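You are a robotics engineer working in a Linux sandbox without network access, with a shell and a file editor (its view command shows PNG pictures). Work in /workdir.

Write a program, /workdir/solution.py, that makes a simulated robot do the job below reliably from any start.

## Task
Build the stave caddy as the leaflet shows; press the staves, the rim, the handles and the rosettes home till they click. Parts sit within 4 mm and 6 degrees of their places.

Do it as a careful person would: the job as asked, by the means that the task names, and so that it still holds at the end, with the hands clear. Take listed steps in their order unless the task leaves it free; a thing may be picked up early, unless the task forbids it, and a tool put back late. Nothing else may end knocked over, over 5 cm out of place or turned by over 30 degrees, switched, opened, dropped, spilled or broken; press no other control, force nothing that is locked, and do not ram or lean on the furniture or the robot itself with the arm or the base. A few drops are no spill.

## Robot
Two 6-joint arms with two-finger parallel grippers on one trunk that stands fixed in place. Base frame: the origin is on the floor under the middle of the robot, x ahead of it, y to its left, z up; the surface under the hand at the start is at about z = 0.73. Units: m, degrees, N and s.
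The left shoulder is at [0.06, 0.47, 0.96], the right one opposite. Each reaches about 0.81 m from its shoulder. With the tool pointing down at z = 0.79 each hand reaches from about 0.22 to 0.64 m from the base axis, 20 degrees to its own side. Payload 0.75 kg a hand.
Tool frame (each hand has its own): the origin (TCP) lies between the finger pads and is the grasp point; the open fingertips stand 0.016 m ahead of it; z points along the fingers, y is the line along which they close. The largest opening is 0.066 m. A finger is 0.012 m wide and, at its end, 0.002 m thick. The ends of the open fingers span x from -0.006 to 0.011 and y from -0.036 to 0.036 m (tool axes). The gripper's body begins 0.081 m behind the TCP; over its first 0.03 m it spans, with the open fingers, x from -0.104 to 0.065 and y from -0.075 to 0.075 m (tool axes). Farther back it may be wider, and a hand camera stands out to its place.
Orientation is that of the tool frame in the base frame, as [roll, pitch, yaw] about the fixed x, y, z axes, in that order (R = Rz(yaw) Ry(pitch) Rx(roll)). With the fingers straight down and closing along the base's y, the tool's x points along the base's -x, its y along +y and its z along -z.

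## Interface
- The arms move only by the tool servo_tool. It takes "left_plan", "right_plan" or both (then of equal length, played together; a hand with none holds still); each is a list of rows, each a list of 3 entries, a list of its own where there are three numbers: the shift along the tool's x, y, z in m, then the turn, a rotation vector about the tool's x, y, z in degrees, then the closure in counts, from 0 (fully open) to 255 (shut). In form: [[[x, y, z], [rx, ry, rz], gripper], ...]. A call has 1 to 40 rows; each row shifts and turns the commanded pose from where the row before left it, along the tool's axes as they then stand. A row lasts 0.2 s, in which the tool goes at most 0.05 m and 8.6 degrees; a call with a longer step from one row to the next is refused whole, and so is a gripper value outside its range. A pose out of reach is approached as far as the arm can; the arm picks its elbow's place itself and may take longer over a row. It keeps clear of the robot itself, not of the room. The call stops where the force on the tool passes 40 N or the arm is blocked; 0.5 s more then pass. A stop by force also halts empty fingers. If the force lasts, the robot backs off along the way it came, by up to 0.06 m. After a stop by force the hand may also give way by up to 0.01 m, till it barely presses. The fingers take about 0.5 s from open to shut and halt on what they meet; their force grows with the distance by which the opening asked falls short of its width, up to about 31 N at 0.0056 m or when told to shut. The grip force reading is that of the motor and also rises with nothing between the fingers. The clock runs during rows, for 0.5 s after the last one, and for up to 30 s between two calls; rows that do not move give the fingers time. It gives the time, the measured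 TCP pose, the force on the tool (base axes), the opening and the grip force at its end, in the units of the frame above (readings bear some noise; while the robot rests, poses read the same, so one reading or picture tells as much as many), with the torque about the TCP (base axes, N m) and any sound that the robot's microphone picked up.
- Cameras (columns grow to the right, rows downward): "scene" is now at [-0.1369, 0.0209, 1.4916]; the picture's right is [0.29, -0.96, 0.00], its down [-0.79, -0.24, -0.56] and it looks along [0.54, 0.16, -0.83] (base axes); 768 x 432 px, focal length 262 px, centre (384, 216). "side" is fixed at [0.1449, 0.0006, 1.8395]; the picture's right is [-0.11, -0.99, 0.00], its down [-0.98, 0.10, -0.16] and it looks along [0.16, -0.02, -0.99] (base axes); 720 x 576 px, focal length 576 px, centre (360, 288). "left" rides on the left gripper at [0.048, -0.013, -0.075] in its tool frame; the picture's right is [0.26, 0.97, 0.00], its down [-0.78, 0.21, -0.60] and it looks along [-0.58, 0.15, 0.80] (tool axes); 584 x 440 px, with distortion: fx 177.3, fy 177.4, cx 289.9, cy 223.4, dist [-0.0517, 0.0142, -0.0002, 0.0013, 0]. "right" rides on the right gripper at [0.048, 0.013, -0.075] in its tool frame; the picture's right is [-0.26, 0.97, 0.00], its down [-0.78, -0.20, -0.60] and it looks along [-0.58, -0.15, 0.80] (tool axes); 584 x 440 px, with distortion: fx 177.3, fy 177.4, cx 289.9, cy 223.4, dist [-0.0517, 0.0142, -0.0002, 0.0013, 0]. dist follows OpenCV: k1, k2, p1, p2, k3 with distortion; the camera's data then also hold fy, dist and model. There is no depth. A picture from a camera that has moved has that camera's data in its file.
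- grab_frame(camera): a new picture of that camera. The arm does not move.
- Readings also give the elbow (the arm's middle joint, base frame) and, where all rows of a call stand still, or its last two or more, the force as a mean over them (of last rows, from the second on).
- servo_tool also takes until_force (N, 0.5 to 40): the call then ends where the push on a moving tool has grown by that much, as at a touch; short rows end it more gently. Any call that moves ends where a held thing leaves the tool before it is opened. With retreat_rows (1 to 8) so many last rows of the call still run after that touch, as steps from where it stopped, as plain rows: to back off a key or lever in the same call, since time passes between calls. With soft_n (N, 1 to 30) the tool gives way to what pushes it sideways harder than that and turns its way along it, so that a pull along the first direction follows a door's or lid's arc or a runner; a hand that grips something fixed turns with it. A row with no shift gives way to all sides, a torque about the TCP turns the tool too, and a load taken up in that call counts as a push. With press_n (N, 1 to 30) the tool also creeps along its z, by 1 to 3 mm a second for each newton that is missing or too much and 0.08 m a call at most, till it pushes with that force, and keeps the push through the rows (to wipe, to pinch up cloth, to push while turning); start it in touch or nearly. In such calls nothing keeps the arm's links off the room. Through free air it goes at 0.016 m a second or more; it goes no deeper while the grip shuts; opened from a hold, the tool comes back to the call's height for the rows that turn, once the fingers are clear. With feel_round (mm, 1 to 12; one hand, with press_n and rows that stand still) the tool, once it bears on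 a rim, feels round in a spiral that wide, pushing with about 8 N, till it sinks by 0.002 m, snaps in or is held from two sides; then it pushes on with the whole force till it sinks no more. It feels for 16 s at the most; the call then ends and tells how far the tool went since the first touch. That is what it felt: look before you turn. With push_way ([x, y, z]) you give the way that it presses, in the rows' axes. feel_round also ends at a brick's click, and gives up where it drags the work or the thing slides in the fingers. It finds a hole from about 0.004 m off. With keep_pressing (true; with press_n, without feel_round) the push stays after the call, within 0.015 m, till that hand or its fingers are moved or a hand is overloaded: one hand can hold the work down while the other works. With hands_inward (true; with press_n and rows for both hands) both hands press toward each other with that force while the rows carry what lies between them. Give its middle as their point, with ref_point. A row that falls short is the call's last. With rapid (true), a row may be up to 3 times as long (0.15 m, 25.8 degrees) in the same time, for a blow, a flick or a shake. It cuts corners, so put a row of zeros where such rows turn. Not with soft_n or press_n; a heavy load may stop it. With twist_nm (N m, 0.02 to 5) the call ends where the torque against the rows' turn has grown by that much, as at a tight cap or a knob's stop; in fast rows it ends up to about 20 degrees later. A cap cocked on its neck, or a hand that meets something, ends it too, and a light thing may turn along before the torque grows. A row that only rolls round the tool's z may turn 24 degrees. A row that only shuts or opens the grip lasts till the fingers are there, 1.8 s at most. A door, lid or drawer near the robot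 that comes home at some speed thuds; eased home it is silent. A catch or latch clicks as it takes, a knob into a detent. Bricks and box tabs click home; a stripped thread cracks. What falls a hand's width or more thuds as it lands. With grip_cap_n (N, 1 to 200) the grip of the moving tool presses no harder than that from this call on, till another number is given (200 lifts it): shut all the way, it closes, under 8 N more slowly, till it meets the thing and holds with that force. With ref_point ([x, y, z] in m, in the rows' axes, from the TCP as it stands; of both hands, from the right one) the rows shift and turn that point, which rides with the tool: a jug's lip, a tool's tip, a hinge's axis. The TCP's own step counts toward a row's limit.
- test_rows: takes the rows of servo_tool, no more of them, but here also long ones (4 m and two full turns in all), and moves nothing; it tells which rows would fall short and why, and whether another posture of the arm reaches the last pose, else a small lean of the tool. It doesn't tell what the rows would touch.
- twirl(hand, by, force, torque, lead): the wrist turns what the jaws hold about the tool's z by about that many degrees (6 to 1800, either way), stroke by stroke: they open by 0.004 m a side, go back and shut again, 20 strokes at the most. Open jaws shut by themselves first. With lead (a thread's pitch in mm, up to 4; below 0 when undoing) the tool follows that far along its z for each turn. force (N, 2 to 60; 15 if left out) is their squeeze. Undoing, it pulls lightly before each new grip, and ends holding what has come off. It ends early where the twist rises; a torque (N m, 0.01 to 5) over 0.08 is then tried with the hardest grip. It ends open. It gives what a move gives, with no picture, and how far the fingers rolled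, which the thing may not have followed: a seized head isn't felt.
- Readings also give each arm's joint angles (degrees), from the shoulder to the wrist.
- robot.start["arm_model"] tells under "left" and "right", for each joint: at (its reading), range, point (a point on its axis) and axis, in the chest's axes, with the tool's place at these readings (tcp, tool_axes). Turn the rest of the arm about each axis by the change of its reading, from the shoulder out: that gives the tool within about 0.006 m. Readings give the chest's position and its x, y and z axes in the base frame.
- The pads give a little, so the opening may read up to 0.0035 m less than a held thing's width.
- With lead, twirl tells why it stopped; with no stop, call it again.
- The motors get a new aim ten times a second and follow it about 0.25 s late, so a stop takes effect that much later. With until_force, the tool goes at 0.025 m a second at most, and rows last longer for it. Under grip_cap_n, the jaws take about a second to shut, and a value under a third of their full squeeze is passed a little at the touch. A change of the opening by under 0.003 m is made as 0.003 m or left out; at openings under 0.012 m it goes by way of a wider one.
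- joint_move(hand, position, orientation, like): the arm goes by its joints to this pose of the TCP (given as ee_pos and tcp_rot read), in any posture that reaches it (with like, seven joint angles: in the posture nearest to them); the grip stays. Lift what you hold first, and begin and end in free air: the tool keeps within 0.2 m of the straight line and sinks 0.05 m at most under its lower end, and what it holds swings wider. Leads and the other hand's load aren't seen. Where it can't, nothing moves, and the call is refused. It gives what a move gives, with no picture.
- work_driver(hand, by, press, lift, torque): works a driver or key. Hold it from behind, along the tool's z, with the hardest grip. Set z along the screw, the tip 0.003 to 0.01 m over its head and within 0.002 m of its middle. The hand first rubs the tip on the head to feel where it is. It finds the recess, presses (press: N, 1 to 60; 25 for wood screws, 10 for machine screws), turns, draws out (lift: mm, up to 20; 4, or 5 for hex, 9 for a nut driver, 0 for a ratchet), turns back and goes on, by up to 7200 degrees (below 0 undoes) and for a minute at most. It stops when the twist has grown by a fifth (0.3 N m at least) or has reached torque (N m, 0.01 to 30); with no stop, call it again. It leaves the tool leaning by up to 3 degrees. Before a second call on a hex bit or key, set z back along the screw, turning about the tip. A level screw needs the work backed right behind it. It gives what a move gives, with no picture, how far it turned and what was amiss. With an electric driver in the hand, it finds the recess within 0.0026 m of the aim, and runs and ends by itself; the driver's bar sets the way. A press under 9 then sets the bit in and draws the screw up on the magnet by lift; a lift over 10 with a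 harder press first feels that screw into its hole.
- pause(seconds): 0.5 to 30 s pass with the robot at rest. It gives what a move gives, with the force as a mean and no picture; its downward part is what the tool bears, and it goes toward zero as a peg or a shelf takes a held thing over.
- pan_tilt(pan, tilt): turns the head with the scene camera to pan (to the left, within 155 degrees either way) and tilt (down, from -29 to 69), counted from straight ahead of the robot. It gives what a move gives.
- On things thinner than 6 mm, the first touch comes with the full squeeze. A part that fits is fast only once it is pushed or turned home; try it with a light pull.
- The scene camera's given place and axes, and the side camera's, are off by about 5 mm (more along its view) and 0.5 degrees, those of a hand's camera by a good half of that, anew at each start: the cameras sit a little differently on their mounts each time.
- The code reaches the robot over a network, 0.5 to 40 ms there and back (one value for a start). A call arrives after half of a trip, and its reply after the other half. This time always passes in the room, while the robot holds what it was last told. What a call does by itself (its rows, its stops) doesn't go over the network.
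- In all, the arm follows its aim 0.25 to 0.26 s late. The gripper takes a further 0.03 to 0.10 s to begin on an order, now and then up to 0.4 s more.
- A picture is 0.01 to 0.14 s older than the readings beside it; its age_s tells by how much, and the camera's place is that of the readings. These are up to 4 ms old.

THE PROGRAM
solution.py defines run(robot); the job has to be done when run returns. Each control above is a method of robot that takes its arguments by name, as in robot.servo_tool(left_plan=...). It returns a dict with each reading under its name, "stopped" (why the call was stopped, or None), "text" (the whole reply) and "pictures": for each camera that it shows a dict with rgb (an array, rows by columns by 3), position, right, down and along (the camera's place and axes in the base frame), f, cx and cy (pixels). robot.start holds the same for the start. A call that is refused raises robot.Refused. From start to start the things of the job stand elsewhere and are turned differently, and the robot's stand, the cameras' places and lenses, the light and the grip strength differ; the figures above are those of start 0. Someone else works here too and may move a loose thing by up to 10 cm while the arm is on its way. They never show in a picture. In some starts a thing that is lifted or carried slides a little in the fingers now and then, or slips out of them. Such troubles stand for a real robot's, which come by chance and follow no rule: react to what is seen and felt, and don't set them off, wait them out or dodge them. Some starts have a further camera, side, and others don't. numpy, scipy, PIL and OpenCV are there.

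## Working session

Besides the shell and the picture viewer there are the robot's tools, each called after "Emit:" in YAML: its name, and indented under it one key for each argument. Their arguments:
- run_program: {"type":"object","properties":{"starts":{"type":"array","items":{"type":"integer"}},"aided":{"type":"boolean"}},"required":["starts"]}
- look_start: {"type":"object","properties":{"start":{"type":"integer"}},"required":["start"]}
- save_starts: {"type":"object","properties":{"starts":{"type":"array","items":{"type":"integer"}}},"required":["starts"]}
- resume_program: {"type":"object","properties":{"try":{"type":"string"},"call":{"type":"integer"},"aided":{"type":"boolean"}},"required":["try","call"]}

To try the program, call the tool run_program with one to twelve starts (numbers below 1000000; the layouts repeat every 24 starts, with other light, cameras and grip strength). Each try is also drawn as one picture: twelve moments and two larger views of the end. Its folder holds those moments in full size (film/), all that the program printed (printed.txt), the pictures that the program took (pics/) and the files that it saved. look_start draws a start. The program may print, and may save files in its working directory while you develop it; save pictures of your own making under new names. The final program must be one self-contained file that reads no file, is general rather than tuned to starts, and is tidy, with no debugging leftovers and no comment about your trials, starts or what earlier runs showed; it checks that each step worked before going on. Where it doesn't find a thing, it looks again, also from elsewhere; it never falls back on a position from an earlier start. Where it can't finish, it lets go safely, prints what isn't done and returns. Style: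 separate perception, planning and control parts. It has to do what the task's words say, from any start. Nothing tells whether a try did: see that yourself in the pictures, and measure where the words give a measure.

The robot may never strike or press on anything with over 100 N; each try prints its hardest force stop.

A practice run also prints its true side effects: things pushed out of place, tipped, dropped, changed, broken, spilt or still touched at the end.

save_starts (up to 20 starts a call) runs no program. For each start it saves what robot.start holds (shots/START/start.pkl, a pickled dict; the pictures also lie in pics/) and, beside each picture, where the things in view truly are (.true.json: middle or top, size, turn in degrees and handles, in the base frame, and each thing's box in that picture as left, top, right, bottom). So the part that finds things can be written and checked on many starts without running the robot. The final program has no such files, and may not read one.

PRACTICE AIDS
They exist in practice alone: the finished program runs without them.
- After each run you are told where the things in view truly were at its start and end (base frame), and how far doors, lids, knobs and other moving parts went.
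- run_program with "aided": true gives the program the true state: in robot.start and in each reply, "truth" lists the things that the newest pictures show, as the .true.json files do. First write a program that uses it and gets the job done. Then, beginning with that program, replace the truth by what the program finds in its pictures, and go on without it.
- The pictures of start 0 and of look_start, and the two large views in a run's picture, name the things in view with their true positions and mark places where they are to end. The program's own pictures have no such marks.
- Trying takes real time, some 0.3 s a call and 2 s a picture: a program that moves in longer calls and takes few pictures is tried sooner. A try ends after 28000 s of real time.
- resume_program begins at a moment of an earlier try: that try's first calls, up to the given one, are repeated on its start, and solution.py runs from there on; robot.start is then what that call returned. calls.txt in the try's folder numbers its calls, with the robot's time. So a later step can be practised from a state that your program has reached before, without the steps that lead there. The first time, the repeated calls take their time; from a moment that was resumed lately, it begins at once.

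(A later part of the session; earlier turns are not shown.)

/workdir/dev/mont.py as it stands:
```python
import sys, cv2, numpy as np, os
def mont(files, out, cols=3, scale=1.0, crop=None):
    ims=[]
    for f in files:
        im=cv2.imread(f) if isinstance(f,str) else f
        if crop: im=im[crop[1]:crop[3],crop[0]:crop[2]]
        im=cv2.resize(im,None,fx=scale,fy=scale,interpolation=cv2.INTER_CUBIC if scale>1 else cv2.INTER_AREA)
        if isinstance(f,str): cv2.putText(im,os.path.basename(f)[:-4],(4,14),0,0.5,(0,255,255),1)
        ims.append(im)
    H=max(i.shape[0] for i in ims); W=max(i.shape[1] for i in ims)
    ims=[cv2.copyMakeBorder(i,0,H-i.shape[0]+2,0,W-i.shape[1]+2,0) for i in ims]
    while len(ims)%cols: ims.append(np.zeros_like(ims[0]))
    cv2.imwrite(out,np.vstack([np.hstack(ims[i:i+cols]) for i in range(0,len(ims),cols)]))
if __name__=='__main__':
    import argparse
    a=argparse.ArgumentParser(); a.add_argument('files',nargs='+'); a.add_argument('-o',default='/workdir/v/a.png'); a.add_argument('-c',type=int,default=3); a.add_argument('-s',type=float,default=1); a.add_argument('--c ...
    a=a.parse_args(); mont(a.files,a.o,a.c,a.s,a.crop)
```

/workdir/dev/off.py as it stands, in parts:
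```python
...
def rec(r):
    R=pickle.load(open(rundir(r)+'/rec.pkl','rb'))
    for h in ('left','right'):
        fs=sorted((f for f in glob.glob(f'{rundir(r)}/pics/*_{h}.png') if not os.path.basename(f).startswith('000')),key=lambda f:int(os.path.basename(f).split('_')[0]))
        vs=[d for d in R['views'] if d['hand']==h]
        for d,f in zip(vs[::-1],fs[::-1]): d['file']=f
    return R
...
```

```bash
cd /workdir/dev; cat src/82_top.py src/90_run.py devlog.py e20.py off.py
```

```text
    # The rim

    def fit_on_rim(self):
        self.clicked = False
        self.persist(self.right, self.take_rim, self.put_rim, self.rim_sits)
        self.rimmed = True

    def take_rim(self, arm):
        rim = self.seek_rim()
        easy, grip, rim, _ = best_transfer(arm.chain, rim_grips(), 0.04, (either_way(rim), self.tray_blocks(), 0.1),
                                           (either_way(self.rim_seat()), [], 0.05))
        note("rim grip", rim[:3, 3] / MM, easy, 180 - tilt_of(grip), grip[:3, 3] / MM)
        arm.travel(shifted(rim @ grip, 0.05 * UP), self.floor, 0.05)
        seen, backing = fit_rim(arm.look(), rim, (6, 6, 3, 1, 1, 3))
        note("rim again", (seen - rim)[:3, 3] / MM, tilt_of(seen), backing)
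        if backing < 0.5:
            raise Trouble("the rim is no longer where it was")
        self.close_on(arm, seen, grip, 0.04, 0.014, RIM_BODY)
        self.lift_clear(arm)

    def put_rim(self, arm):
        hand = inverse(arm.load)
        aside = pose((-0.04 * np.sign(hand[0, 0]), -0.085 * np.sign(hand[1, 3]), 0))
        seat = easiest(arm.chain, [seat @ hand for seat in either_way(self.rim_seat())], arm.width) @ arm.load
        view = self.hover(arm, [shifted(seat, 0.04 * UP) @ aside])
        load, backing = fit_load(view, arm.tool, arm.load, rim_outline)
        if backing < 0.5:
            self.put_back(arm)
            raise Trouble("the rim is not to be seen in the fingers")
        arm.load = load
        self.confirm_caddy(arm, arm.past_load(view))
        tool = turned_like(self.rim_seat(RIM_THICKNESS), seat) @ inverse(load)
        arm.move(shifted(tool, 0.025 * UP), shifted(tool, 0.005 * UP))
        self.push_home(arm, tool, load[:3, 3], 4.5 * MM, 0.036)
        arm.rise(0.035)

    def rim_sits(self, arm):
        """Whether the rim is on the staves; if it has not clicked yet, both fingertips press it home."""
        for _ in range(3):
            arm.closure = 0
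            view = self.look_at(arm, self.rim_seat()[:3, 3], 0.16) or arm.look()
            guesses = [self.rim_seat(), self.rim_seat(6 * MM)] + rim_guesses(view, self.rim_seat()[:2, 3], 0.2, STAVE_TOP)
            rim, backing = max((fit_rim(view, guess, (4, 4, 4, 2, 2, 2)) for guess in guesses), key=lambda fit: fit[1])
            note("rim on", (rim - self.rim_seat())[:3, 3] / MM, tilt_of(rim), backing, self.clicked)
            if backing < 0.6 or rim[2, 3] > STAVE_TOP + 9 * MM or tilt_of(rim) > 5:
                return False
            self.places["base"] = turned_like(levelled(rim, BASE_TOP), self.places["base"])
            if self.clicked:
                return True
            plans = [(grip_at(rim[:3, 3], rim[:3, :3] @ hand_down(yaw, lean), lowest_corner(lean)), lean)
                     for yaw in (0, 180) for lean in range(-24, 41, 8)]
            tool, lean = max(plans, key=lambda plan: ease(arm.chain, plan[0], OPEN, lift=0.03) - abs(plan[1]) / 100)
            arm.travel(shifted(tool, 8 * MM * UP), self.floor, OPEN)
            arm.settle(shifted(tool, 6 * MM * UP), lowest_corner(lean), within=MM)
            arm.move(shifted(tool, -2 * MM * UP), stride=0.003, free=False)
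            self.clicked = arm.press(tool, lowest_corner(lean), 31, STAVE_TOP - 6 * MM)
            arm.rise(0.03)
        return self.clicked

    # The handles

    def fit_on_handles(self):
        for self.seat in sorted(HANDLE_SEATS, key=lambda seat: -(self.rim_seat() @ seat)[0, 3]):
            self.clicked = False
            self.persist(self.right, self.take_handle, self.put_handle, self.handle_sits)
            self.handles.append(self.seat)
            self.on_rim.append(apply(self.seat, HANDLE_BODY))
            checkpoint(self, "handle")

    def take_handle(self, arm):
        handle = self.seek_handle()
        easy, grip, handle, _ = best_transfer(arm.chain, handle_grips(), 0.03, (either_way(handle), [], 0.06),
                                              (either_way(self.rim_seat() @ self.seat), [], 0.06))
        note("handle grip", easy, 180 - tilt_of(grip))
        arm.travel(shifted(handle @ grip, 0.055 * UP), self.floor, 0.03)
        self.close_on(arm, handle, grip, 0.03, 0.045, [HANDLE_BODY])
        arm.rise(0.025)

    def put_handle(self, arm):
        self.floor = TOP_HEIGHT
        view = self.hover(arm, either_way(self.rim_seat(0.06) @ self.seat))
        self.confirm_caddy(arm, arm.past_load(view))
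        hovering = arm.tool @ arm.load
        arm.move(turned_like(self.rim_seat(0.06) @ self.seat, hovering) @ inverse(arm.load))
        arm.move(turned_like(self.rim_seat(0.018) @ self.seat, hovering) @ inverse(arm.load))
        close = arm.look()
        self.spot_caddy(arm.past_load(close))
        arm.load = sight_held_handle([view, close], arm.tool, arm.load)
        tool = turned_like(self.rim_seat(HANDLE_PEG) @ self.seat, hovering) @ inverse(arm.load)
        self.push_home(arm, tool, arm.load[:3, 3], 4 * MM, 0.026)
        arm.rise(0.055)

    def handle_sits(self, arm):
        """Whether a handle stands in its holes; one that has not clicked yet is pressed home."""
        for _ in range(3):
            arm.closure = 0
            view = self.seek_caddy(arm)
            seat = self.rim_seat() @ self.seat
            shares = [handle_shows(view, shifted(seat, above * UP)) for above in (0, 5 * MM)]
            note("handle on", shares, self.clicked)
            if self.clicked or max(shares) < 0.4:
                break
            top = apply(seat, (HANDLE_TOP + 4 * MM) * UP)
            self.clicked, _ = self.tap_home(arm, top, top, self.caddy_blocks(), 9 * MM)
        return self.clicked

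    # The rosettes

    def fit_on_rosettes(self):
        for self.hole in ROSETTE_HOLES:
            self.clicked = False
            self.persist(self.right, self.take_rosette, self.put_rosette, self.rosette_sits)
            self.on_rim.append(ROSETTE_BODY + self.hole - ROSETTE_PIN * UP)
            checkpoint(self, "rosette")

    def rosette_place(self, above):
        """The pose of a rosette whose pin ends so far above the mouth of its hole."""
        return self.rim_seat(above) @ pose(self.hole)

    def take_rosette(self, arm):
        rosette = self.seek_rosette()
        easy, grip, rosette, _ = best_transfer(arm.chain, rosette_grips(), 0.042,
                                               (any_way(rosette), self.tray_blocks() + self.caddy_blocks(), 0.06),
                                               (any_way(self.rosette_place(-ROSETTE_PIN)), self.caddy_blocks(), 0.06))
        note("rosette grip", easy, 180 - tilt_of(grip))
        arm.travel(shifted(rosette @ grip, 0.035 * UP), self.floor, 0.05)
        seen = find_rosettes(arm.look(), rosette[:2, 3], 0.035, rosette[2, 3])
        note("rosette again", [(s - rosette)[:3, 3] / MM for s in seen])
        if not seen or gap(seen[0], rosette)[0] > 0.012:
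            raise Trouble("the rosette is no longer where it was")
        self.close_on(arm, pose(seen[0][:3, 3], rosette[:3, :3]), grip, 0.042, 0.014, [ROSETTE_BODY])
        if arm.width < 0.016:
            arm.grip(0.042)
            raise Trouble("the rosette has tipped in the fingers")
        arm.rise(0.03)

    def put_rosette(self, arm):
        tools = [place @ inverse(arm.load) for place in any_way(self.rosette_place(-ROSETTE_PIN))]
        rotation = easiest(arm.chain, tools, 0.04, self.caddy_blocks())[:3, :3]

        def held_at(above):
            return grip_at(self.rosette_place(above)[:3, 3], rotation, arm.load[:3, 3])

        arm.travel(held_at(0.05), self.crossing(arm))
        self.confirm_caddy(arm, arm.past_load(arm.look()))
        arm.move(held_at(0.05), held_at(0.009))
        view = arm.look()
        self.spot_caddy(arm.past_load(view))
        load, backing = sight_held_rosette(view, arm.tool, arm.load)
        if backing < 0.45:
            self.put_back(arm)
            raise Trouble("the rosette is not to be seen in the fingers")
        arm.load = load
        self.push_home(arm, held_at(0), arm.load[:3, 3], 3 * MM, 0.04)
        arm.rise(0.03)

    def rosette_sits(self, arm):
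        """Whether a rosette is in its hole; one that has not clicked yet is pressed home."""
        for _ in range(3):
            arm.closure = 0
            view = self.seek_caddy(arm)
            seat = self.rosette_place(-ROSETTE_PIN)
            seen = find_rosettes(view, seat[:2, 3], 0.03, seat[2, 3])
            note("rosette on", [(s - seat)[:3, 3] / MM for s in seen], self.clicked)
            if self.clicked or not seen:
                break
            top = apply(seat, (HEART_TOP + 3 * MM) * UP)
            self.clicked, _ = self.tap_home(arm, top, top, self.caddy_blocks(), 9 * MM)
        return self.clicked

    def withdraw(self):
        """Sets down what is still held and takes both hands clear."""
        for arm, step in itertools.product((self.left, self.right), (self.back_off, self.put_back, self.park)):
            if step != self.put_back or arm.holds:
                with contextlib.suppress(Trouble, arm.robot.Refused):
                    step(arm)


def run(robot):
    job = Job(robot)
    steps = [("finding the kit", job.get_ready), ("bringing the base within reach", job.centre_base), ("the pad", job.lay_pad),
             ("the staves", job.set_staves), ("the bands", job.slip_on_bands), ("the rim", job.fit_on_rim),
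             ("the handles", job.fit_on_handles), ("the rosettes", job.fit_on_rosettes)]
    for done, (name, step) in enumerate(steps):
        try:
            step()
        except (Trouble, robot.Refused) as trouble:
            print("Stopped, as %s. Not done: %s." % (trouble, ", ".join(name for name, _ in steps[done:])))
            break
    else:
        print("The caddy is built.")
    job.withdraw()

# ---------------- development harness (not part of the final program) ----------------
import pickle, time, os, traceback
np.set_printoptions(suppress=True, linewidth=200, precision=2)
LOG = open("log.txt", "w")
REC = dict(calls=[], views=[], notes=[])
def log(*a):
    print("[%d]" % Spy.n, *a, file=LOG); LOG.flush()
class Spy:
    n = 0
    truth = {}
    def __init__(self, robot):
        self.r = robot; self.start = robot.start; self.Refused = robot.Refused
        Spy.truth = robot.start.get("truth"); Spy.last_truth = Spy.truth
    def __getattr__(self, name):
        def call(**kw):
            r = getattr(self.r, name)(**kw); Spy.n += 1
            if r.get("truth") and name == "grab_frame": Spy.last_truth = r["truth"]
            REC["calls"].append((Spy.n, name, {k: v for k, v in kw.items() if not k.endswith("_plan")}, {k: v for k, v in r.items() if k not in ("pictures",)}))
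            extra = [l for l in r.get("text", "").split("\n") if l and not l.startswith(("left_", "right_", "time_s", "chest", "head pan", "right joints", "left joints", "stops so far")) and l.strip()]
            if name != "grab_frame" and extra: log("   >>", " | ".join(extra)[:300])
            return r
        return call
_look, _send = Arm.look, Arm.send
def look(self, *a, **k):
    v = _look(self, *a, **k); v.n = Spy.n; v.truth = Spy.last_truth
    REC["views"].append(dict(n=Spy.n, hand=self.name, joints=v.joints, width=v.width, camera=v.camera, offsets=self.chain.offsets.copy(), mount=self.chain.mount_error.copy(), truth=Spy.last_truth))
    return v
def send(self, aims, *a, **k):
    try: _send(self, aims, *a, **k)
    finally: REC["notes"].append(("send", Spy.n, self.name, np.array(aims), self.aim.copy(), self.joints.copy(), self.goal.copy(), self.trail.copy(), self.trails.copy(), None, self.force.copy(), self.width))
Arm.look, Arm.send = look, send
def save_rec(): pickle.dump(REC, open("rec.pkl", "wb"))
def things(name, truth=None): return [t for t in (truth or Spy.last_truth or []) if name in t["name"]]

def checkpoint(job, tag):
    log("checkpoint", tag)
    if tag != "ready": job = copy.copy(job); job.table_views = []; job.records = []; job.outlines = {}
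    class P(pickle.Pickler):
        def persistent_id(self, o): return "robot" if isinstance(o, Spy) else None
        def reducer_override(self, o):
            if isinstance(o, View): return (View.__new__, (View,), {k: ({} if k == "cache" else v.astype(np.uint8) if k in ("rgb", "free") else v) for k, v in o.__dict__.items()})
            return NotImplemented
    import sys, types
    m = sys.modules.setdefault(__name__, types.ModuleType(__name__)); m.__dict__.update({k: v for k, v in globals().items() if isinstance(v, type)})
    with open("ck_%d.pkl" % Spy.n, "wb") as f: P(f).dump(job)
def restore(robot, path):
    class U(pickle.Unpickler):
        def persistent_load(self, i): return robot
        def find_class(self, m, n): return globals()[n] if n in globals() and isinstance(globals()[n], type) and not m.startswith(("numpy", "scipy")) else super().find_class(m, n)
    Spy.n = int(path.split("_")[-1][:-4])
    job = U(open(path, "rb")).load()
    for _, v in getattr(job, "table_views", []): v.rgb, v.free = v.rgb.astype(np.float32), v.free.astype(np.float32)
    fresh = Job(robot)
    for o, f in ((job, fresh), (job.left, fresh.left), (job.right, fresh.right)):
        for k, v in f.__dict__.items(): o.__dict__.setdefault(k, v)
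    return job

def state(a, tag=""):
    T = a.tool; r = a.reply
    log(tag, "p", T[:3, 3] * 1000, "err", (T - a.target)[:3, 3] * 1000, "F", a.force, "w", round(a.width * 1000, 1), "side", a.side_push[:2])
def observe(arm, c, d=0.2, z=0.83):
    out = bearing(c - arm.chain.shoulder)
    for lean in range(70, 0, -3):
        T = pose(np.array([c[0], c[1], z]) - d * heading(out), hand_down(out, lean))
        if arm.chain.margin(T) > 0: break
    log("observer lean", lean)
    arm.move(shifted(T, [0, 0, 0.05]), T)
def guarded(f):
    def run(robot):
        robot = Spy(robot)
        try: f(robot)
        except SystemError: log('END')
        except Exception:
            log(traceback.format_exc()); print(traceback.format_exc()[-120:])
        finally: save_rec()
    return run
def note(*w): log(*[round(float(x), 3) if isinstance(x, (float, np.floating)) else np.array(x) if isinstance(x, list) else x for x in w])
_sits = Job.band_sits
def band_sits(self, arm):
    r = _sits(self, arm)
    on = [t for t in things("band") if np.linalg.norm(t["centre"][:2] - self.places["base"][:2, 3]) < 0.04]
    if on or Spy.truth:
        good = len(on) == self.layers + 1 and all(t["tilt"] < 4 for t in on) and max(t["centre"][2] for t in on) < self.layer_height(1)
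        log("TRUTH", r, good, [(t["centre"], t["yaw"], t["tilt"]) for t in on[-1:]] if not good else "")
        if not good and len(on) > self.layers: checkpoint(self, "hung"); raise RuntimeError("hung")
    return r
Job.band_sits = band_sits
_ck = checkpoint
def checkpoint(job, tag):
    if tag == "low": job.left.look()
    else: _ck(job, tag)
_back = Job.back_off
def back_off(self, arm):
    _back(self, arm); checkpoint(self, "trouble")
Job.back_off = back_off
_lay = Job.lay_pad
def lay_pad(self): checkpoint(self, "centred"); _lay(self); checkpoint(self, "pad")
Job.lay_pad = lay_pad
_rim = Job.fit_on_rim
def fit_on_rim(self): _rim(self); checkpoint(self, "rim")
Job.fit_on_rim = fit_on_rim
TRIES = 7
run = guarded(run)
from lib import *
import pickle,json,glob,os,time
np.set_printoptions(suppress=True,linewidth=220,precision=2)
def rundir(r): return r if os.path.isdir(r) else sorted(glob.glob(f'/workdir/runs/{r}*'))[0]
import functools
@functools.lru_cache(64)
def rec(r):
    R=pickle.load(open(rundir(r)+'/rec.pkl','rb'))
    for h in ('left','right'):
        fs=sorted((f for f in glob.glob(f'{rundir(r)}/pics/*_{h}.png') if not os.path.basename(f).startswith('000')),key=lambda f:int(os.path.basename(f).split('_')[0]))
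        vs=[d for d in R['views'] if d['hand']==h]
        for d,f in zip(vs[::-1],fs[::-1]): d['file']=f
    return R
LENS=dict(f=177.3,fy=177.4,cx=289.9,cy=223.4,dist=[-0.0517,0.0142,-0.0002,0.0013,0])
import geo
_p=geo.start(0)['pictures']['right']; LENS={k:_p[k] for k in LENS}
def chain_of(d):
    ch=Chain(d['hand']); ch.offsets=d['offsets']; ch.mount_error=d['mount']; return ch
def load(r,d,ch=None):
    rgb=cv2.imread(d['file'])[...,::-1]
    ch=ch or chain_of(d)
    v=View(dict(LENS,rgb=rgb),ch.true_pose(d['joints'])@ch.mount(),d['joints'],d['width']); mask_fingers(v,ch.mount()); v.n=d['n']; v.truth=d.get('truth'); v.chain=ch; v.hand=d['hand']
    return v
def getview(r,n,ch=None): return load(r,[d for d in rec(r)['views'] if d['n']==n][0],ch)
def bgr(v): return np.ascontiguousarray(np.clip(v.rgb if hasattr(v,'rgb') else v,0,255).astype(np.uint8)[...,::-1])
def draw(v,pts=(),scale=2,colour=(0,255,0),im=None,r=1):
    if im is None: im=cv2.resize(bgr(v),None,fx=scale,fy=scale,interpolation=cv2.INTER_CUBIC)
    for u in v.project(np.asarray(pts).reshape(-1,3)) if len(pts) else []:
        if np.abs(u).max()<2000: cv2.circle(im,tuple(int(round(c*16)) for c in (u+0.5)*scale-0.5),r*16,colour,-1,cv2.LINE_AA,4)
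    return im
def ortho(v,frame,hx,hy,res=0.25e-3):
    xs=np.arange(-hx,hx,res)+res/2; ys=np.arange(-hy,hy,res)+res/2
    P=np.stack(np.broadcast_arrays(xs[None,:],-ys[:,None],0.),-1)
    u=v.project(apply(frame,P)).astype(np.float32)
    return cv2.remap(bgr(v),u,None,cv2.INTER_CUBIC)
from mont import mont
def things(name,truth): return [t for t in truth or [] if name in t['name']]
import lib as _lib
class _U(pickle.Unpickler):
    def persistent_load(self,i): return None
    def find_class(self,m,n): return getattr(_lib,n) if hasattr(_lib,n) and isinstance(getattr(_lib,n),type) and not m.startswith(('numpy','scipy')) else super().find_class(m,n)
def ck(r,n): return _U(open(rundir(r)+'/ck_%d.pkl'%n,'rb')).load()
```

```bash
cd /workdir/dev; cat src/47_handle.py views.py; for s in 3 16; do echo == $s; grep -v ">>" ../runs/043_start$s/log.txt | tail -25 | cut -c1-200; done; echo; cat ../runs/043_start1/log.txt | head -20
```

```text
def handle_outline(place, eye):
    """Points and tangents of a handle's outer outline, as seen from the eye."""
    corners = apply(place, HANDLE_CORNERS)
    bars = np.roll(corners, -1, 0) - corners
    rays = unit(corners - eye)
    facing = np.sign((eye - place[:3, 3]) @ place[:3, 1])
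    sides = facing * unit(np.cross(bars, rays))
    straight = (corners + HANDLE_RADIUS * sides)[:, None] + np.linspace(0.05, 0.95, 12)[:, None] * bars[:, None]
    before = np.roll(sides, 1, 0)
    onward = facing * np.cross(rays, before)
    bends = np.arccos(np.clip((before * sides).sum(1), -1, 1))[:, None, None] * np.linspace(0.2, 0.8, 4)[:, None]
    outward = np.cos(bends) * before[:, None] + np.sin(bends) * onward[:, None]
    points = np.concatenate([straight, corners[:, None] + HANDLE_RADIUS * outward], 1)
    tangents = np.concatenate([np.broadcast_to(unit(bars)[:, None], straight.shape), np.cross(rays[:, None], outward)], 1)
    return points.reshape(-1, 3), tangents.reshape(-1, 3)


def sight_held_handle(views, tool, load):
    """The pose in the tool frame of the handle in the fingers; the last view was taken at this tool pose."""
    views = [view.riding_with(views[-1]) for view in views]
    change, marks = fit_outline(views, lambda c, eye: handle_outline(tool @ nudged(load, c), eye), (3, 0.5, 1.5, 0.5, 0.7, 0.5),
                                reaches=(5, 3, 2, 1.5))
    note("held handle", change, support(marks))
    return nudged(load, change * [1, 0, 1, 0, 1, 0])


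def handle_shows(view, place):
    """The share of a handle's top that the view shows grey and wrapped."""
    top = apply(place, np.linspace(*HANDLE_CORNERS[1:3], 24))
    pixels = view.project(top[view.shows(top)])
    if len(pixels) < 8:
        return 0.0
    red, _, blue = view.read(pixels).T
    return np.mean((view.read(pixels, roughness(view)) > 0.4) & (blue > 0.68 * red))


def redness(view):
    if "red" not in view.cache:
        view.cache["red"] = np.log(view.rgb + 10) @ np.float32([100, -170, 70])
    return view.cache["red"]


def heart_outline(place):
    points, tangents = circles(HEART_TOP * UP, HEART_RADIUS, 24)
    return apply(place, points), tangents @ place[:3, :3].T


def fit_rosette(views, place, spread):
    """The pose of an upright rosette, from a guess, and the support for its heart; spread is that of its shifts (mm)."""
    shift, marks = fit_outline(views, lambda shift, eye: heart_outline(shifted(place, shift * MM)), spread,
                               layer=redness, reaches=(4, 3, 2))
    return shifted(place, shift * MM), support(marks)


def find_rosettes(view, middle, half, z):
    """Poses at which the view seems to show rosettes whose pins end at height z."""
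    chart = Chart(middle, half, z + ROSETTE_FACE, 1.5 * MM)
    layer = view.shows(chart.points) * np.clip(chart.of(view, redness(view)), 0, 70)

    def paint(x, y):
        r = np.hypot(x, y) / ROSETTE_RADIUS
        petals, heart, around = (r > 0.5) & (r < 0.85), r < 0.25, (r > 1.2) & (r < 1.6)
        return petals / petals.sum() - 0.4 * heart / heart.sum() - 0.6 * around / around.sum()

    guesses = [pose((x, y, z)) for x, y, _, score in chart.matches(layer, paint, 0.025, [0], 4, 0.025) if score > 25]
    return [place for place, backing in (fit_rosette([view], guess, (3, 3, 0.1)) for guess in guesses) if backing > 0.45]


def sight_held_rosette(view, tool, load):
    """The pose in the tool frame of the rosette that the fingers squash, and the fit's support."""
    def outline(change, eye):
        slid = nudged(tool, (change[0], change[1], 0, 0, 0, 0))
        return heart_outline(slid @ np.diag([1, 0.88 + change[2] / 100, 1, 1]) @ load)

    view = view.riding_with(view)
    trials = np.array([(x, 0, 0) for x in range(-8, 9)], float)
    scores = [edge_strength(view, *outline(trial, view.eye))[0].mean() for trial in trials]
    fits = [fit_outline([view], outline, (4, 1, 10), start, redness, (4, 3, 2)) for start in (np.zeros(3), trials[np.argmax(scores)])]
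    change, marks = max(fits, key=lambda fit: support(fit[1]))
    note("held rosette", change, [support(f[1]) for f in fits])
    return shifted(load, np.array([change[0], 0, 0]) * MM), support(marks)
# usage: views.py RUN [n ...|-k] [c=3] [s=0.9]
from off import *
import sys
r=sys.argv[1]; opt=dict(a.split('=') for a in sys.argv[2:] if '=' in a); ns=[int(a) for a in sys.argv[2:] if '=' not in a]
V=rec(r)['views']
V=V[ns[0]:] if ns and ns[0]<0 else [d for d in V if not ns or d['n'] in ns]
ims=[]
for d in V:
    im=cv2.imread(d['file'])[:int(opt.get('h',345))].copy(); cv2.putText(im,'%d %s'%(d['n'],d['hand'][0]),(4,14),0,0.5,(0,255,255),1); ims.append(im)
mont(ims,'/workdir/v/a.png',int(opt.get('c',3)),float(opt.get('s',0.9)))
== 3
[613] caddy [ 0.25  0.21 84.23] 0.205 [0.92] None
[613] held handle [ 1.37 -0.95 -0.88 -0.19 -0.55  0.22] 0.427
[621] press 2 [ 6.  -1.  -1.1 -8.   3.2] [ 9.5 -0.8 -0.3 -9.6 14.6] 1
[622] try 0 0 [-0.29  0.91  5.13] [ 0.17  0.46 -2.02] [-0.88 -0.28 -9.58] [0.5 1.9 3.8]
[626] caddy [-1.06 -1.33 84.58] 0.583 [0.66 0.66 0.15 0.14 0.11 0.03 0.12 0.17] None
[626] handle on [0.83 0.88] True
[626] checkpoint handle
[694] TROUBLE no rosette is to be seen
[697] checkpoint trouble
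[699] caddy [-0.24  0.05 85.04] 0.085 [0.84] None
[699] rosette on [] False
[773] TROUBLE no rosette is to be seen
[776] checkpoint trouble
[778] caddy [ 0.25  0.02 85.04] -0.006 [0.82] None
[778] rosette on [] False
[852] TROUBLE no rosette is to be seen
[855] checkpoint trouble
[857] caddy [ 0.04 -0.32 85.21] -0.035 [0.82] None
[857] rosette on [] False
[931] TROUBLE no rosette is to be seen
[934] checkpoint trouble
[936] caddy [-0.26  0.17 84.85] -0.027 [0.82] None
[936] rosette on [] False
[939] checkpoint trouble
[942] checkpoint trouble
== 16
[757] caddy [-0.02  0.17 84.7 ] -0.082 [0.85] None
[757] held rosette [ 0.03  0.79 14.14] [0.88 0.88]
[766] press 3 [ 6.  -1.1 -0.5 -3.2  7.2] [13.  -1.  -0.5 -8.5 11.9] 1
[767] try 0 0 [-0.03 -0.09  4.38] [-1.03 -0.35 -1.32] [-1.31 -0.65 -8.56] [1.3 1.9 0.9]
[771] caddy [-0.18 -0.59 84.02] -0.179 [0.7  0.75] None
[771] rosette on [[-0.16  0.62  0.01]] True
[771] checkpoint rosette
[831] TROUBLE no rosette is to be seen
[834] checkpoint trouble
[836] caddy [-0.07  0.11 84.81] -0.026 [0.8] None
[836] rosette on [] False
[894] TROUBLE no rosette is to be seen
[897] checkpoint trouble
[899] caddy [ 0.01  0.07 84.78] 0.017 [0.78] None
[899] rosette on [] False
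[959] TROUBLE no rosette is to be seen
[962] checkpoint trouble
[964] caddy [-0.36  0.03 84.65] 0.072 [0.79] None
[964] rosette on [] False
[1028] TROUBLE no rosette is to be seen
[1031] checkpoint trouble
[1033] caddy [-0.07 -0.1  84.65] -0.096 [0.79] None
[1033] rosette on [] False
[1036] checkpoint trouble
[1039] checkpoint trouble

[15] checkpoint trouble
[19] checkpoint trouble
```

```bash
cd /workdir/dev; cat src/30_holes.py src/35_calib.py src/40_edges.py src/41_table.py
```

```text
# ======================================================================================
# Perception: drilled plates and the arms' calibration
# ======================================================================================

def dark_spots(view):
    """Column, row and area of each dark, oval spot on a light ground."""
    if "spots" in view.cache:
        return view.cache["spots"]
    grey = view.rgb.mean(2)
    ground = cv2.morphologyEx(grey, cv2.MORPH_CLOSE, cv2.getStructuringElement(cv2.MORPH_ELLIPSE, (25, 25)))
    ratio = view.cache["ratio"] = grey / np.maximum(ground, 1)
    _, labels, boxes, _ = cv2.connectedComponentsWithStats(((ratio < 0.65) & (ground > 60)).astype(np.uint8))
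    spots = []
    for label, (x, y, w, h, area) in enumerate(boxes):
        if not 5 < area < 500 or min(x, y, grey.shape[1] - x - w, grey.shape[0] - y - h) < 3:
            continue
        window = np.s_[y - 2:y + h + 2, x - 2:x + w + 2]
        near = cv2.dilate((labels[window] == label).astype(np.uint8), np.ones((3, 3)))
        m = cv2.moments(np.clip((0.85 - ratio[window]) / 0.4, 0, 1) * near)
        oval = 4 * np.pi * np.sqrt(max(m["mu20"] * m["mu02"] - m["mu11"] ** 2, 1e-9)) / m["m00"]
        if m["m00"] > 0.75 * oval and view.free[window][near > 0].min() > 0:
            spots.append((x - 2 + m["m10"] / m["m00"], y - 2 + m["m01"] / m["m00"], m["m00"]))
    view.cache["spots"] = np.array(spots).reshape(-1, 3)
    return view.cache["spots"]


def spots_on_level(view, z):
    """The dark spots as pixels, as points at height z, and their diameters there."""
    spots = dark_spots(view)
    if len(spots) == 0:
        return np.zeros((0, 2)), np.zeros((0, 3)), np.zeros(0)
    points, across, down = (view.on_level(spots[:, :2] + d, z) for d in ((0, 0), (1, 0), (0, 1)))
    sizes = np.sqrt(4 / np.pi * spots[:, 2] * np.abs(np.cross(across - points, down - points)[:, 2]))
    near = np.linalg.norm(points - view.eye, axis=1) < 0.6
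    return spots[near, :2], points[near], sizes[near]


class Sighting:
    """Holes of a plate in one picture, and the plate's pose that follows from them."""

    def __init__(self, view, holes, pixels, plate):
        self.view, self.holes, self.pixels = view, holes, pixels
        self.plate = nudged(plate, gauss_newton(lambda d: self.errors(nudged(plate, d)).ravel(), np.zeros(6)))
        self.from_camera = inverse(view.camera) @ self.plate
        self.miss = np.sqrt(np.mean(self.errors(self.plate) ** 2))

    def errors(self, plate, camera=None):
        return self.view.project(apply(plate, self.holes), camera) - self.pixels


def pattern_guesses(points, pattern, slack):
    """Placements of a flat pattern on points, the best first: which of its holes lie on which point."""
    p, m = points[:, 0] + 1j * points[:, 1], pattern[:, 0] + 1j * pattern[:, 1]
    i, j = np.nonzero(~np.eye(len(p), dtype=bool))
    guesses = []
    for a, b in itertools.combinations(range(len(m)), 2):
        scale = (p[j] - p[i]) / (m[b] - m[a])
        fits = np.abs(np.abs(scale) - 1) < slack
        if abs(m[b] - m[a]) < 0.07 or not fits.any():
            continue
        placed = p[i[fits], None] + scale[fits, None] * (m - m[a])
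        distances = np.abs(placed[..., None] - p)
        scores = np.clip(1 - (distances.min(2) / 0.012) ** 2, 0, 1).sum(1)
        for k in np.argsort(-scores)[:3]:
            origin = placed[k, 0] - scale[fits][k] * m[0]
            guesses.append((scores[k], origin, np.degrees(np.angle(scale[fits][k])), distances[k]))
    guesses.sort(key=lambda g: -g[0])
    return [g[1:] for g in guesses if g[0] > 4.5]


def sight_plates(view, z, least=8):
    """The plates at about height z that show their stave holes, by kind: "base" and "rim"."""
    pixels, points, diameters = spots_on_level(view, z)
    fitting = (diameters > 6.5 * MM) & (diameters < 14 * MM)
    pixels, points = pixels[fitting], points[fitting]
    plates = {}
    if len(points) < least:
        return plates
    for origin, yaw, distances in pattern_guesses(points, STAVE_HOLES, 0.25)[:60]:
        plate, limit = flat_pose(origin.real, origin.imag, z, yaw), 0.009
        if any(np.linalg.norm((s.plate - plate)[:2, 3]) < 0.07 for s in plates.values()):
            continue
        for _ in range(3):
            found = distances.min(1) < limit
            if found.sum() < 5:
                break
            sighting = Sighting(view, STAVE_HOLES[found], pixels[distances.argmin(1)[found]], plate)
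            plate, limit = sighting.plate, 1.5
            distances = np.linalg.norm(view.project(apply(plate, STAVE_HOLES))[:, None] - pixels, axis=2)
        else:
            if found.sum() >= least and sighting.miss < 0.35 and tilt_of(plate) < 15:
                small_holes = apply(plate, RIM_HOLES[10:])
                dark = view.read(view.project(small_holes), view.cache["ratio"])[view.shows(small_holes)] < 0.75
                plates.setdefault("rim" if dark.sum() > 0.6 * len(dark) else "base", sighting)
    return plates


def levelled(plate, z):
    return flat_pose(plate[0, 3], plate[1, 3], z, yaw_of(plate))


def turned_like(plate, other):
    """A plate looks the same after half a turn: of its two poses, the one nearer to the other."""
    return plate if abs(wrap(yaw_of(plate) - yaw_of(other))) < 90 else plate @ flat_pose(0, 0, 0, 180)


OFFSET_SPREAD = np.array([1.0, 1.0, 1.5, 4.0, 4.0, 4.0])


def calibrate(records, outlines):
    """Sets the joint offsets and camera mounts that make the sighted plates lie flat and keep still.

    A record holds a chain, a plate's name, its height and a sighting; outlines are those of each
    chain's fingers. A plate that was moved between two sightings only loses that one tie.
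    Returns by how much each sighting misses its height.
    """
    chains = list(outlines)
    heights = np.array([z for _, _, z, _ in records])
    names = [name for _, name, _, _ in records]
    ties = [(i, names.index(name, i + 1)) for i, name in enumerate(names) if name in names[i + 1:]]

    def plates(x):
        own = dict(zip(chains, x.reshape(-1, 12)))
        mounts = {chain: chain.mount(own[chain][6:]) for chain in chains}
        return np.array([chain.forward(s.view.joints + own[chain][:6]) @ mounts[chain] @ s.from_camera
                         for chain, _, _, s in records])

    def residuals(x, slack):
        p = plates(x)
        parts = [soften(p[:, 2, 3] - heights, 0.5 * MM * slack), soften(p[:, :2, 2].ravel(), 0.004 * slack)]
        for i, j in ties:
            turn = wrap(yaw_of(p[i]) - yaw_of(p[j]), 180)
            parts.append(soften(np.r_[(p[i, :2, 3] - p[j, :2, 3]) / MM, 2 * turn], 0.5 * slack))
        for chain, own in zip(chains, x.reshape(-1, 12)):
            parts += [own[:6] / OFFSET_SPREAD, own[6:] / MOUNT_SPREAD, finger_errors(chain, outlines[chain], own[6:])]
        return np.concatenate(parts)

    x = np.concatenate([np.r_[chain.offsets, chain.mount_error] for chain in chains])
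    for slack in (12, 4, 1):
        x = gauss_newton(lambda x: residuals(x, slack), x, rounds=3)
    for chain, own in zip(chains, x.reshape(-1, 12)):
        chain.offsets, chain.mount_error = own[:6], own[6:]
    return plates(x)


# ======================================================================================
# Perception: outlines
# ======================================================================================

def edge_strength(view, points, tangents):
    """How clearly an edge runs through each point along its tangent (-1 to 1), and whether it shows."""
    if "edges" not in view.cache:
        fine = cv2.resize(np.log(view.rgb + 25), None, fx=2, fy=2, interpolation=cv2.INTER_CUBIC)
        fine = cv2.GaussianBlur(fine, (0, 0), 0.9)
        gx, gy = cv2.Sobel(fine, cv2.CV_32F, 1, 0) / 4, cv2.Sobel(fine, cv2.CV_32F, 0, 1) / 4
        view.cache["edges"] = np.dstack([(gx * gx).mean(2), (gx * gy).mean(2), (gy * gy).mean(2)])
    pixels = view.project(points)
    tx, ty = np.moveaxis(unit(view.project(points + tangents * MM) - pixels), -1, 0)
    xx, xy, yy = np.moveaxis(view.read(2 * pixels + 0.5, view.cache["edges"]), -1, 0)
    along = np.sqrt(np.maximum(xx * tx * tx + 2 * xy * tx * ty + yy * ty * ty, 0))
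    across = np.sqrt(np.maximum(xx + yy - along * along, 0))
    shown = view.read(pixels, view.free) > 0.99
    return shown * (across - along) / (across + 0.06), shown


def cord_edges(view, centres, tangents, radius, flat=None):
    """Edge strengths on both sides of a round cord, or of one drawn out by the vector flat."""
    side = unit(np.cross(tangents, centres - view.eye))
    offset = radius * side
    if flat is not None:
        offset = offset + np.sign((side * flat).sum(-1, keepdims=True)) * flat
    return edge_strength(view, np.stack([centres + offset, centres - offset]), tangents)


def rod_score(views, feet, tops, count=8):
    """How clearly the views show both sides of staves that run from these feet to these tops."""
    shares = np.linspace(0, 1, count)[:, None]
    centres = feet[..., None, :] + shares * (tops - feet)[..., None, :]
    total, weight = 0.0, 0.0
    for view in views:
        strength, shown = cord_edges(view, centres, unit(tops - feet)[..., None, :], STAVE_RADIUS)
        sides = strength.sum(-1)
        total = total + 0.5 * sides.mean(0) + 0.5 * sides.min(0)
        weight = weight + shown.sum(-1).mean(0)
    return total / np.maximum(weight, 0.7 * count)


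def standing_score(views, places, low, high):
    """rod_score for upright staves, between two heights."""
    flat = np.asarray(places)[..., :3] * [1, 1, 0]
    return rod_score(views, flat + low * UP, flat + high * UP)


def climb(score, start, steps, rounds=5):
    """Searches ever finer grids about the best parameters so far; returns them and their score."""
    best, steps = np.array(start, float), np.array(steps, float)
    reach = range(-2, 3) if len(best) <= 3 else range(-1, 2)
    grid = np.array(list(itertools.product(reach, repeat=len(best))))
    for _ in range(rounds):
        trials = best + grid * steps
        scores = score(trials)
        best, steps = trials[scores.argmax()], steps * (0.5 if len(best) <= 3 else 0.7)
    return best, scores.max()


def laid_out(trials, points, shift=True):
    """A model's points (or, without shift, its directions) for each trial of x, y and yaw."""
    turned = (points[:, 0] + 1j * points[:, 1]) * np.exp(1j * np.radians(trials[:, 2:3]))
    if shift:
        turned = turned + trials[:, :1] + 1j * trials[:, 1:2]
    return np.stack([turned.real, turned.imag, np.broadcast_to(points[:, 2], turned.shape)], -1)


def trial_of(place):
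    return np.array([place[0, 3], place[1, 3], yaw_of(place)])


class Chart:
    """A grid on a level plane, for looking at the table from straight above."""

    def __init__(self, middle, half, z, cell):
        self.cell = cell
        steps = np.arange(-round(half / cell), round(half / cell) + 1) * cell
        self.points = np.stack(np.broadcast_arrays(middle[0] + steps[None, :], middle[1] + steps[:, None], z), -1)

    def of(self, view, layer=None):
        return view.read(view.project(self.points), layer)

    def stencil(self, paint, half, yaw):
        """A small chart of a model, turned by yaw; paint gives its value at a model's x and y."""
        steps = np.arange(-round(half / self.cell), round(half / self.cell) + 1) * self.cell
        local = (steps[None, :] + 1j * steps[:, None]) * np.exp(-1j * np.radians(yaw))
        return paint(local.real, local.imag).astype(np.float32)

    def matches(self, layer, paint, half, yaws, count, apart):
        """The best places (x, y, yaw, score) of a stencil on a layer, no two closer than apart."""
        layer = layer.astype(np.float32)
        maps = np.array([cv2.filter2D(layer, -1, self.stencil(paint, half, yaw), borderType=cv2.BORDER_CONSTANT)
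                         for yaw in yaws])
        best, which, found = maps.max(0), maps.argmax(0), []
        for _ in range(count):
            cell = np.unravel_index(best.argmax(), best.shape)
            found.append((*self.points[cell][:2], yaws[which[cell]], best[cell]))
            best[np.linalg.norm(self.points - self.points[cell], axis=2) < apart] = -np.inf
        return found


def box_distance(x, y, half_x, half_y, radius=0.0):
    """Distance beyond the outline of a rectangle with rounded corners; negative inside."""
    dx, dy = np.abs(x) - half_x + radius, np.abs(y) - half_y + radius
    return np.hypot(np.maximum(dx, 0), np.maximum(dy, 0)) + np.minimum(np.maximum(dx, dy), 0) - radius


def trace(view, points, tangents, image, reach):
    """The edges next to an outline: their pixels, normals and weights; NaN weighs what is hidden."""
    pixels = view.project(points)
    normals = unit(view.project(points + tangents * MM) - pixels)[:, ::-1] * [1, -1]
    steps = np.arange(-reach - 1.25, reach + 1.26, 0.25)
    profiles = view.read(pixels[:, None] + normals[:, None] * steps[:, None], image).reshape(len(points), len(steps), -1)
    slopes, steps = np.sqrt(np.mean((profiles[:, 8:] - profiles[:, :-8]) ** 2, axis=2)), steps[4:-4]
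    peaks = (slopes[:, 1:-1] >= slopes[:, :-2]) & (slopes[:, 1:-1] >= slopes[:, 2:])
    ranks = peaks * slopes[:, 1:-1] * np.exp(-(steps[1:-1] / reach) ** 2)
    best, rows = ranks.argmax(1) + 1, np.arange(len(points))
    before, top, after = (slopes[rows, best + k] for k in (-1, 0, 1))
    offsets = steps[best] + 0.125 * np.clip((after - before) / np.maximum(2 * top - before - after, 1e-6), -1, 1)
    weights = (ranks.max(1) > 0) * np.clip((top - 5) / 15, 0, 1)
    shown = view.read(pixels, view.free) > 0.99
    return pixels + normals * offsets[:, None], normals, np.where(shown, weights, np.nan)


def fit_outline(views, outline, spread, start=None, layer=None, reaches=(3.0, 2.0, 1.5)):
    """Fits a model to the edges in some views.

    outline(parameters, eye) gives the model's points and tangents; each parameter is expected
    within its spread of zero. Returns the parameters, and for each view and point how well an
    edge bears it out (0 to 1; NaN where it is hidden).
    """
    spread = np.array(spread, float)
    x = np.zeros(len(spread)) if start is None else start / spread
    images = [view.rgb if layer is None else layer(view) for view in views]

    def misses(x):
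        return np.array([((view.project(outline(x * spread, view.eye)[0]) - edge) * normal).sum(1)
                         for view, (edge, normal, _) in zip(views, traces)])

    for reach in reaches:
        traces = [trace(view, *outline(x * spread, view.eye), image, reach) for view, image in zip(views, images)]
        weights = np.array([t[2] for t in traces])
        x = gauss_newton(lambda x: np.r_[(soften(misses(x), 0.15 * reach) * np.nan_to_num(weights)).ravel(),
                                         soften(x, 1.0)], x, 3)
    return x * spread, weights * (np.abs(misses(x)) < 0.8)


def support(marks, least=0.3):
    """The share of an outline's visible points that edges bear out; less if too few are visible."""
    return np.nansum(marks) / max(np.isfinite(marks).sum(), least * np.size(marks))


def circles(centres, radius, count=10):
    """Points and tangents of level circles."""
    angles = 2 * np.pi * np.arange(count) / count
    out = np.column_stack([np.cos(angles), np.sin(angles), np.zeros(count)])
    points = np.reshape(centres, (-1, 1, 3)) + radius * out
    return points.reshape(-1, 3), np.tile(np.cross(UP, out), (len(points), 1))


def box_sides(half_x, half_y, inset, count):
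    """Points along a rectangle's four sides, short of its corners, and their outward normals."""
    points, normals = [], []
    for angle, (out, along) in zip((0, 90, 180, 270), itertools.cycle([(half_x, half_y), (half_y, half_x)])):
        points += [out * heading(angle) + s * heading(angle + 90) for s in np.linspace(inset - along, along - inset, count)]
        normals += [heading(angle)] * count
    return np.array(points), np.array(normals)


ANY_LEVEL = (10, 10, 10, 10)


def moved(place, change):
    """A level pose shifted along the base's x and y (mm), turned and, with a fourth number, raised."""
    shift = np.array([change[0], change[1], sum(change[3:])]) * MM
    return flat_pose(*place[:3, 3] + shift, yaw_of(place) + change[2])


def fit_load(view, tool, load, outline, reaches=(3, 2, 1.5)):
    """The pose in the tool frame of a part that may have slid or swung in the fingers, and its support.

    outline(pose, eye) gives the part's points and tangents.
    """
    def moved_outline(change, eye):
        return outline(nudged(tool, change) @ load, eye)

    trials = np.array([(x, 0, z, 0, swing, 0) for x in range(-8, 9, 2) for z in range(-4, 11, 2) for swing in range(-16, 17, 2)])
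    points, tangents = np.swapaxes([moved_outline(trial, view.eye) for trial in trials], 0, 1)
    starts = [np.zeros(6), trials[edge_strength(view, points, tangents)[0].mean(1).argmax()]]
    fits = [fit_outline([view], moved_outline, (3, 1, 3, 3, 5, 2), start, reaches=reaches) for start in starts]
    change, marks = max(fits, key=lambda fit: support(fit[1]))
    note("load", change, [support(f[1]) for f in fits])
    return nudged(np.eye(4), change) @ load, support(marks)


# ======================================================================================
# Perception: the table
# ======================================================================================

def mosaic(chart, views):
    """The middle colour of each cell of a chart over the views that show it; black if none does."""
    layers = np.array([np.where(view.shows(chart.points)[..., None], chart.of(view), np.nan) for view in views])
    layers[0][np.isnan(layers).all(0)] = 0
    return np.nanmedian(layers, 0).astype(np.float32)


def sight_room(views, base):
    """Points of the table about the base, and how far each is from the nearest edge of anything else."""
    chart = Chart((0.42, base[1, 3]), 0.27, TABLE, 2 * MM)
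    smooth = cv2.GaussianBlur(np.log(mosaic(chart, views) + 25), (0, 0), 1.0)
    slope = np.hypot(cv2.Sobel(smooth, cv2.CV_32F, 1, 0), cv2.Sobel(smooth, cv2.CV_32F, 0, 1)).max(2) / 8
    local = apply(inverse(base), chart.points)
    edges = (slope > 0.035) & (box_distance(local[..., 0], local[..., 1], *BASE_HALF) > 0.02)
    labels, _ = ndimage.label(edges, np.ones((3, 3)))
    edges &= np.bincount(labels.ravel())[labels] > 120
    return chart.points, ndimage.distance_transform_edt(~edges) * chart.cell
```

```bash
cd /workdir/dev; python - <<'E'
from off import *
for r in ('043_start3','043_start16','043_start1'):
    print(r,[ (d['n'],d['hand'][0]) for d in rec(r)['views']][-70:])
E
python views.py 043_start1 c=3 s=0.9; cp ../v/a.png ../v/b.png; ls ../runs/043_start3/film ../runs/043_start3 | head -50
```

```text
043_start3 [(792, 'r'), (794, 'r'), (796, 'r'), (798, 'r'), (800, 'r'), (802, 'r'), (804, 'r'), (806, 'r'), (808, 'r'), (810, 'r'), (812, 'r'), (814, 'r'), (816, 'r'), (818, 'r'), (820, 'r'), (822, 'r'), (824, 'r'), (826, 'r'), (828, 'r'), (830, 'r'), (832, 'r'), (834, 'r'), (836, 'r'), (838, 'r'), (840, 'r'), (842, 'r'), (844, 'r'), (846, 'r'), (848, 'r'), (850, 'r'), (852, 'r'), (857, 'r'), (859, 'r'), (861, 'r'), (863, 'r'), (865, 'r'), (867, 'r'), (869, 'r'), (871, 'r'), (873, 'r'), (875, 'r'), (877, 'r'), (879, 'r'), (881, 'r'), (883, 'r'), (885, 'r'), (887, 'r'), (889, 'r'), (891, 'r'), (893, 'r'), (895, 'r'), (897, 'r'), (899, 'r'), (901, 'r'), (903, 'r'), (905, 'r'), (907, 'r'), (909, 'r'), (911, 'r'), (913, 'r'), (915, 'r'), (917, 'r'), (919, 'r'), (921, 'r'), (923, 'r'), (925, 'r'), (927, 'r'), (929, 'r'), (931, 'r'), (936, 'r')]
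043_start16 [(886, 'r'), (888, 'r'), (890, 'r'), (892, 'r'), (894, 'r'), (899, 'r'), (901, 'r'), (903, 'r'), (905, 'r'), (907, 'r'), (909, 'r'), (911, 'r'), (913, 'r'), (915, 'r'), (917, 'r'), (919, 'r'), (921, 'r'), (923, 'r'), (925, 'r'), (927, 'r'), (929, 'r'), (931, 'r'), (933, 'r'), (935, 'r'), (937, 'r'), (939, 'r'), (941, 'r'), (943, 'r'), (945, 'r'), (947, 'r'), (949, 'r'), (951, 'r'), (953, 'r'), (955, 'r'), (957, 'r'), (959, 'r'), (964, 'r'), (966, 'r'), (968, 'r'), (970, 'r'), (972, 'r'), (974, 'r'), (976, 'r'), (978, 'r'), (980, 'r'), (982, 'r'), (984, 'r'), (986, 'r'), (988, 'r'), (990, 'r'), (992, 'r'), (994, 'r'), (996, 'r'), (998, 'r'), (1000, 'r'), (1002, 'r'), (1004, 'r'), (1006, 'r'), (1008, 'r'), (1010, 'r'), (1012, 'r'), (1014, 'r'), (1016, 'r'), (1018, 'r'), (1020, 'r'), (1022, 'r'), (1024, 'r'), (1026, 'r'), (1028, 'r'), (1033, 'r')]
043_start1 [(4, 'l'), (6, 'l'), (8, 'l'), (10, 'l'), (12, 'l')]
../runs/043_start3:
calls.txt
ck_120.pkl
ck_146.pkl
ck_187.pkl
ck_210.pkl
ck_234.pkl
ck_272.pkl
ck_296.pkl
ck_317.pkl
ck_341.pkl
ck_363.pkl
ck_377.pkl
ck_411.pkl
ck_444.pkl
ck_459.pkl
ck_507.pkl
ck_536.pkl
ck_575.pkl
ck_601.pkl
ck_626.pkl
ck_697.pkl
ck_70.pkl
ck_776.pkl
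ck_855.pkl
ck_934.pkl
ck_939.pkl
ck_942.pkl
ck_99.pkl
film
film.png
log.txt
pics
printed.txt
rec.pkl
solution.py

../runs/043_start3/film:
00_0s.png
01_48s.png
02_91s.png
03_153s.png
04_244s.png
05_377s.png
06_521s.png
07_716s.png
08_883s.png
09_1088s.png
10_1274s.png
11_1541s.png
```

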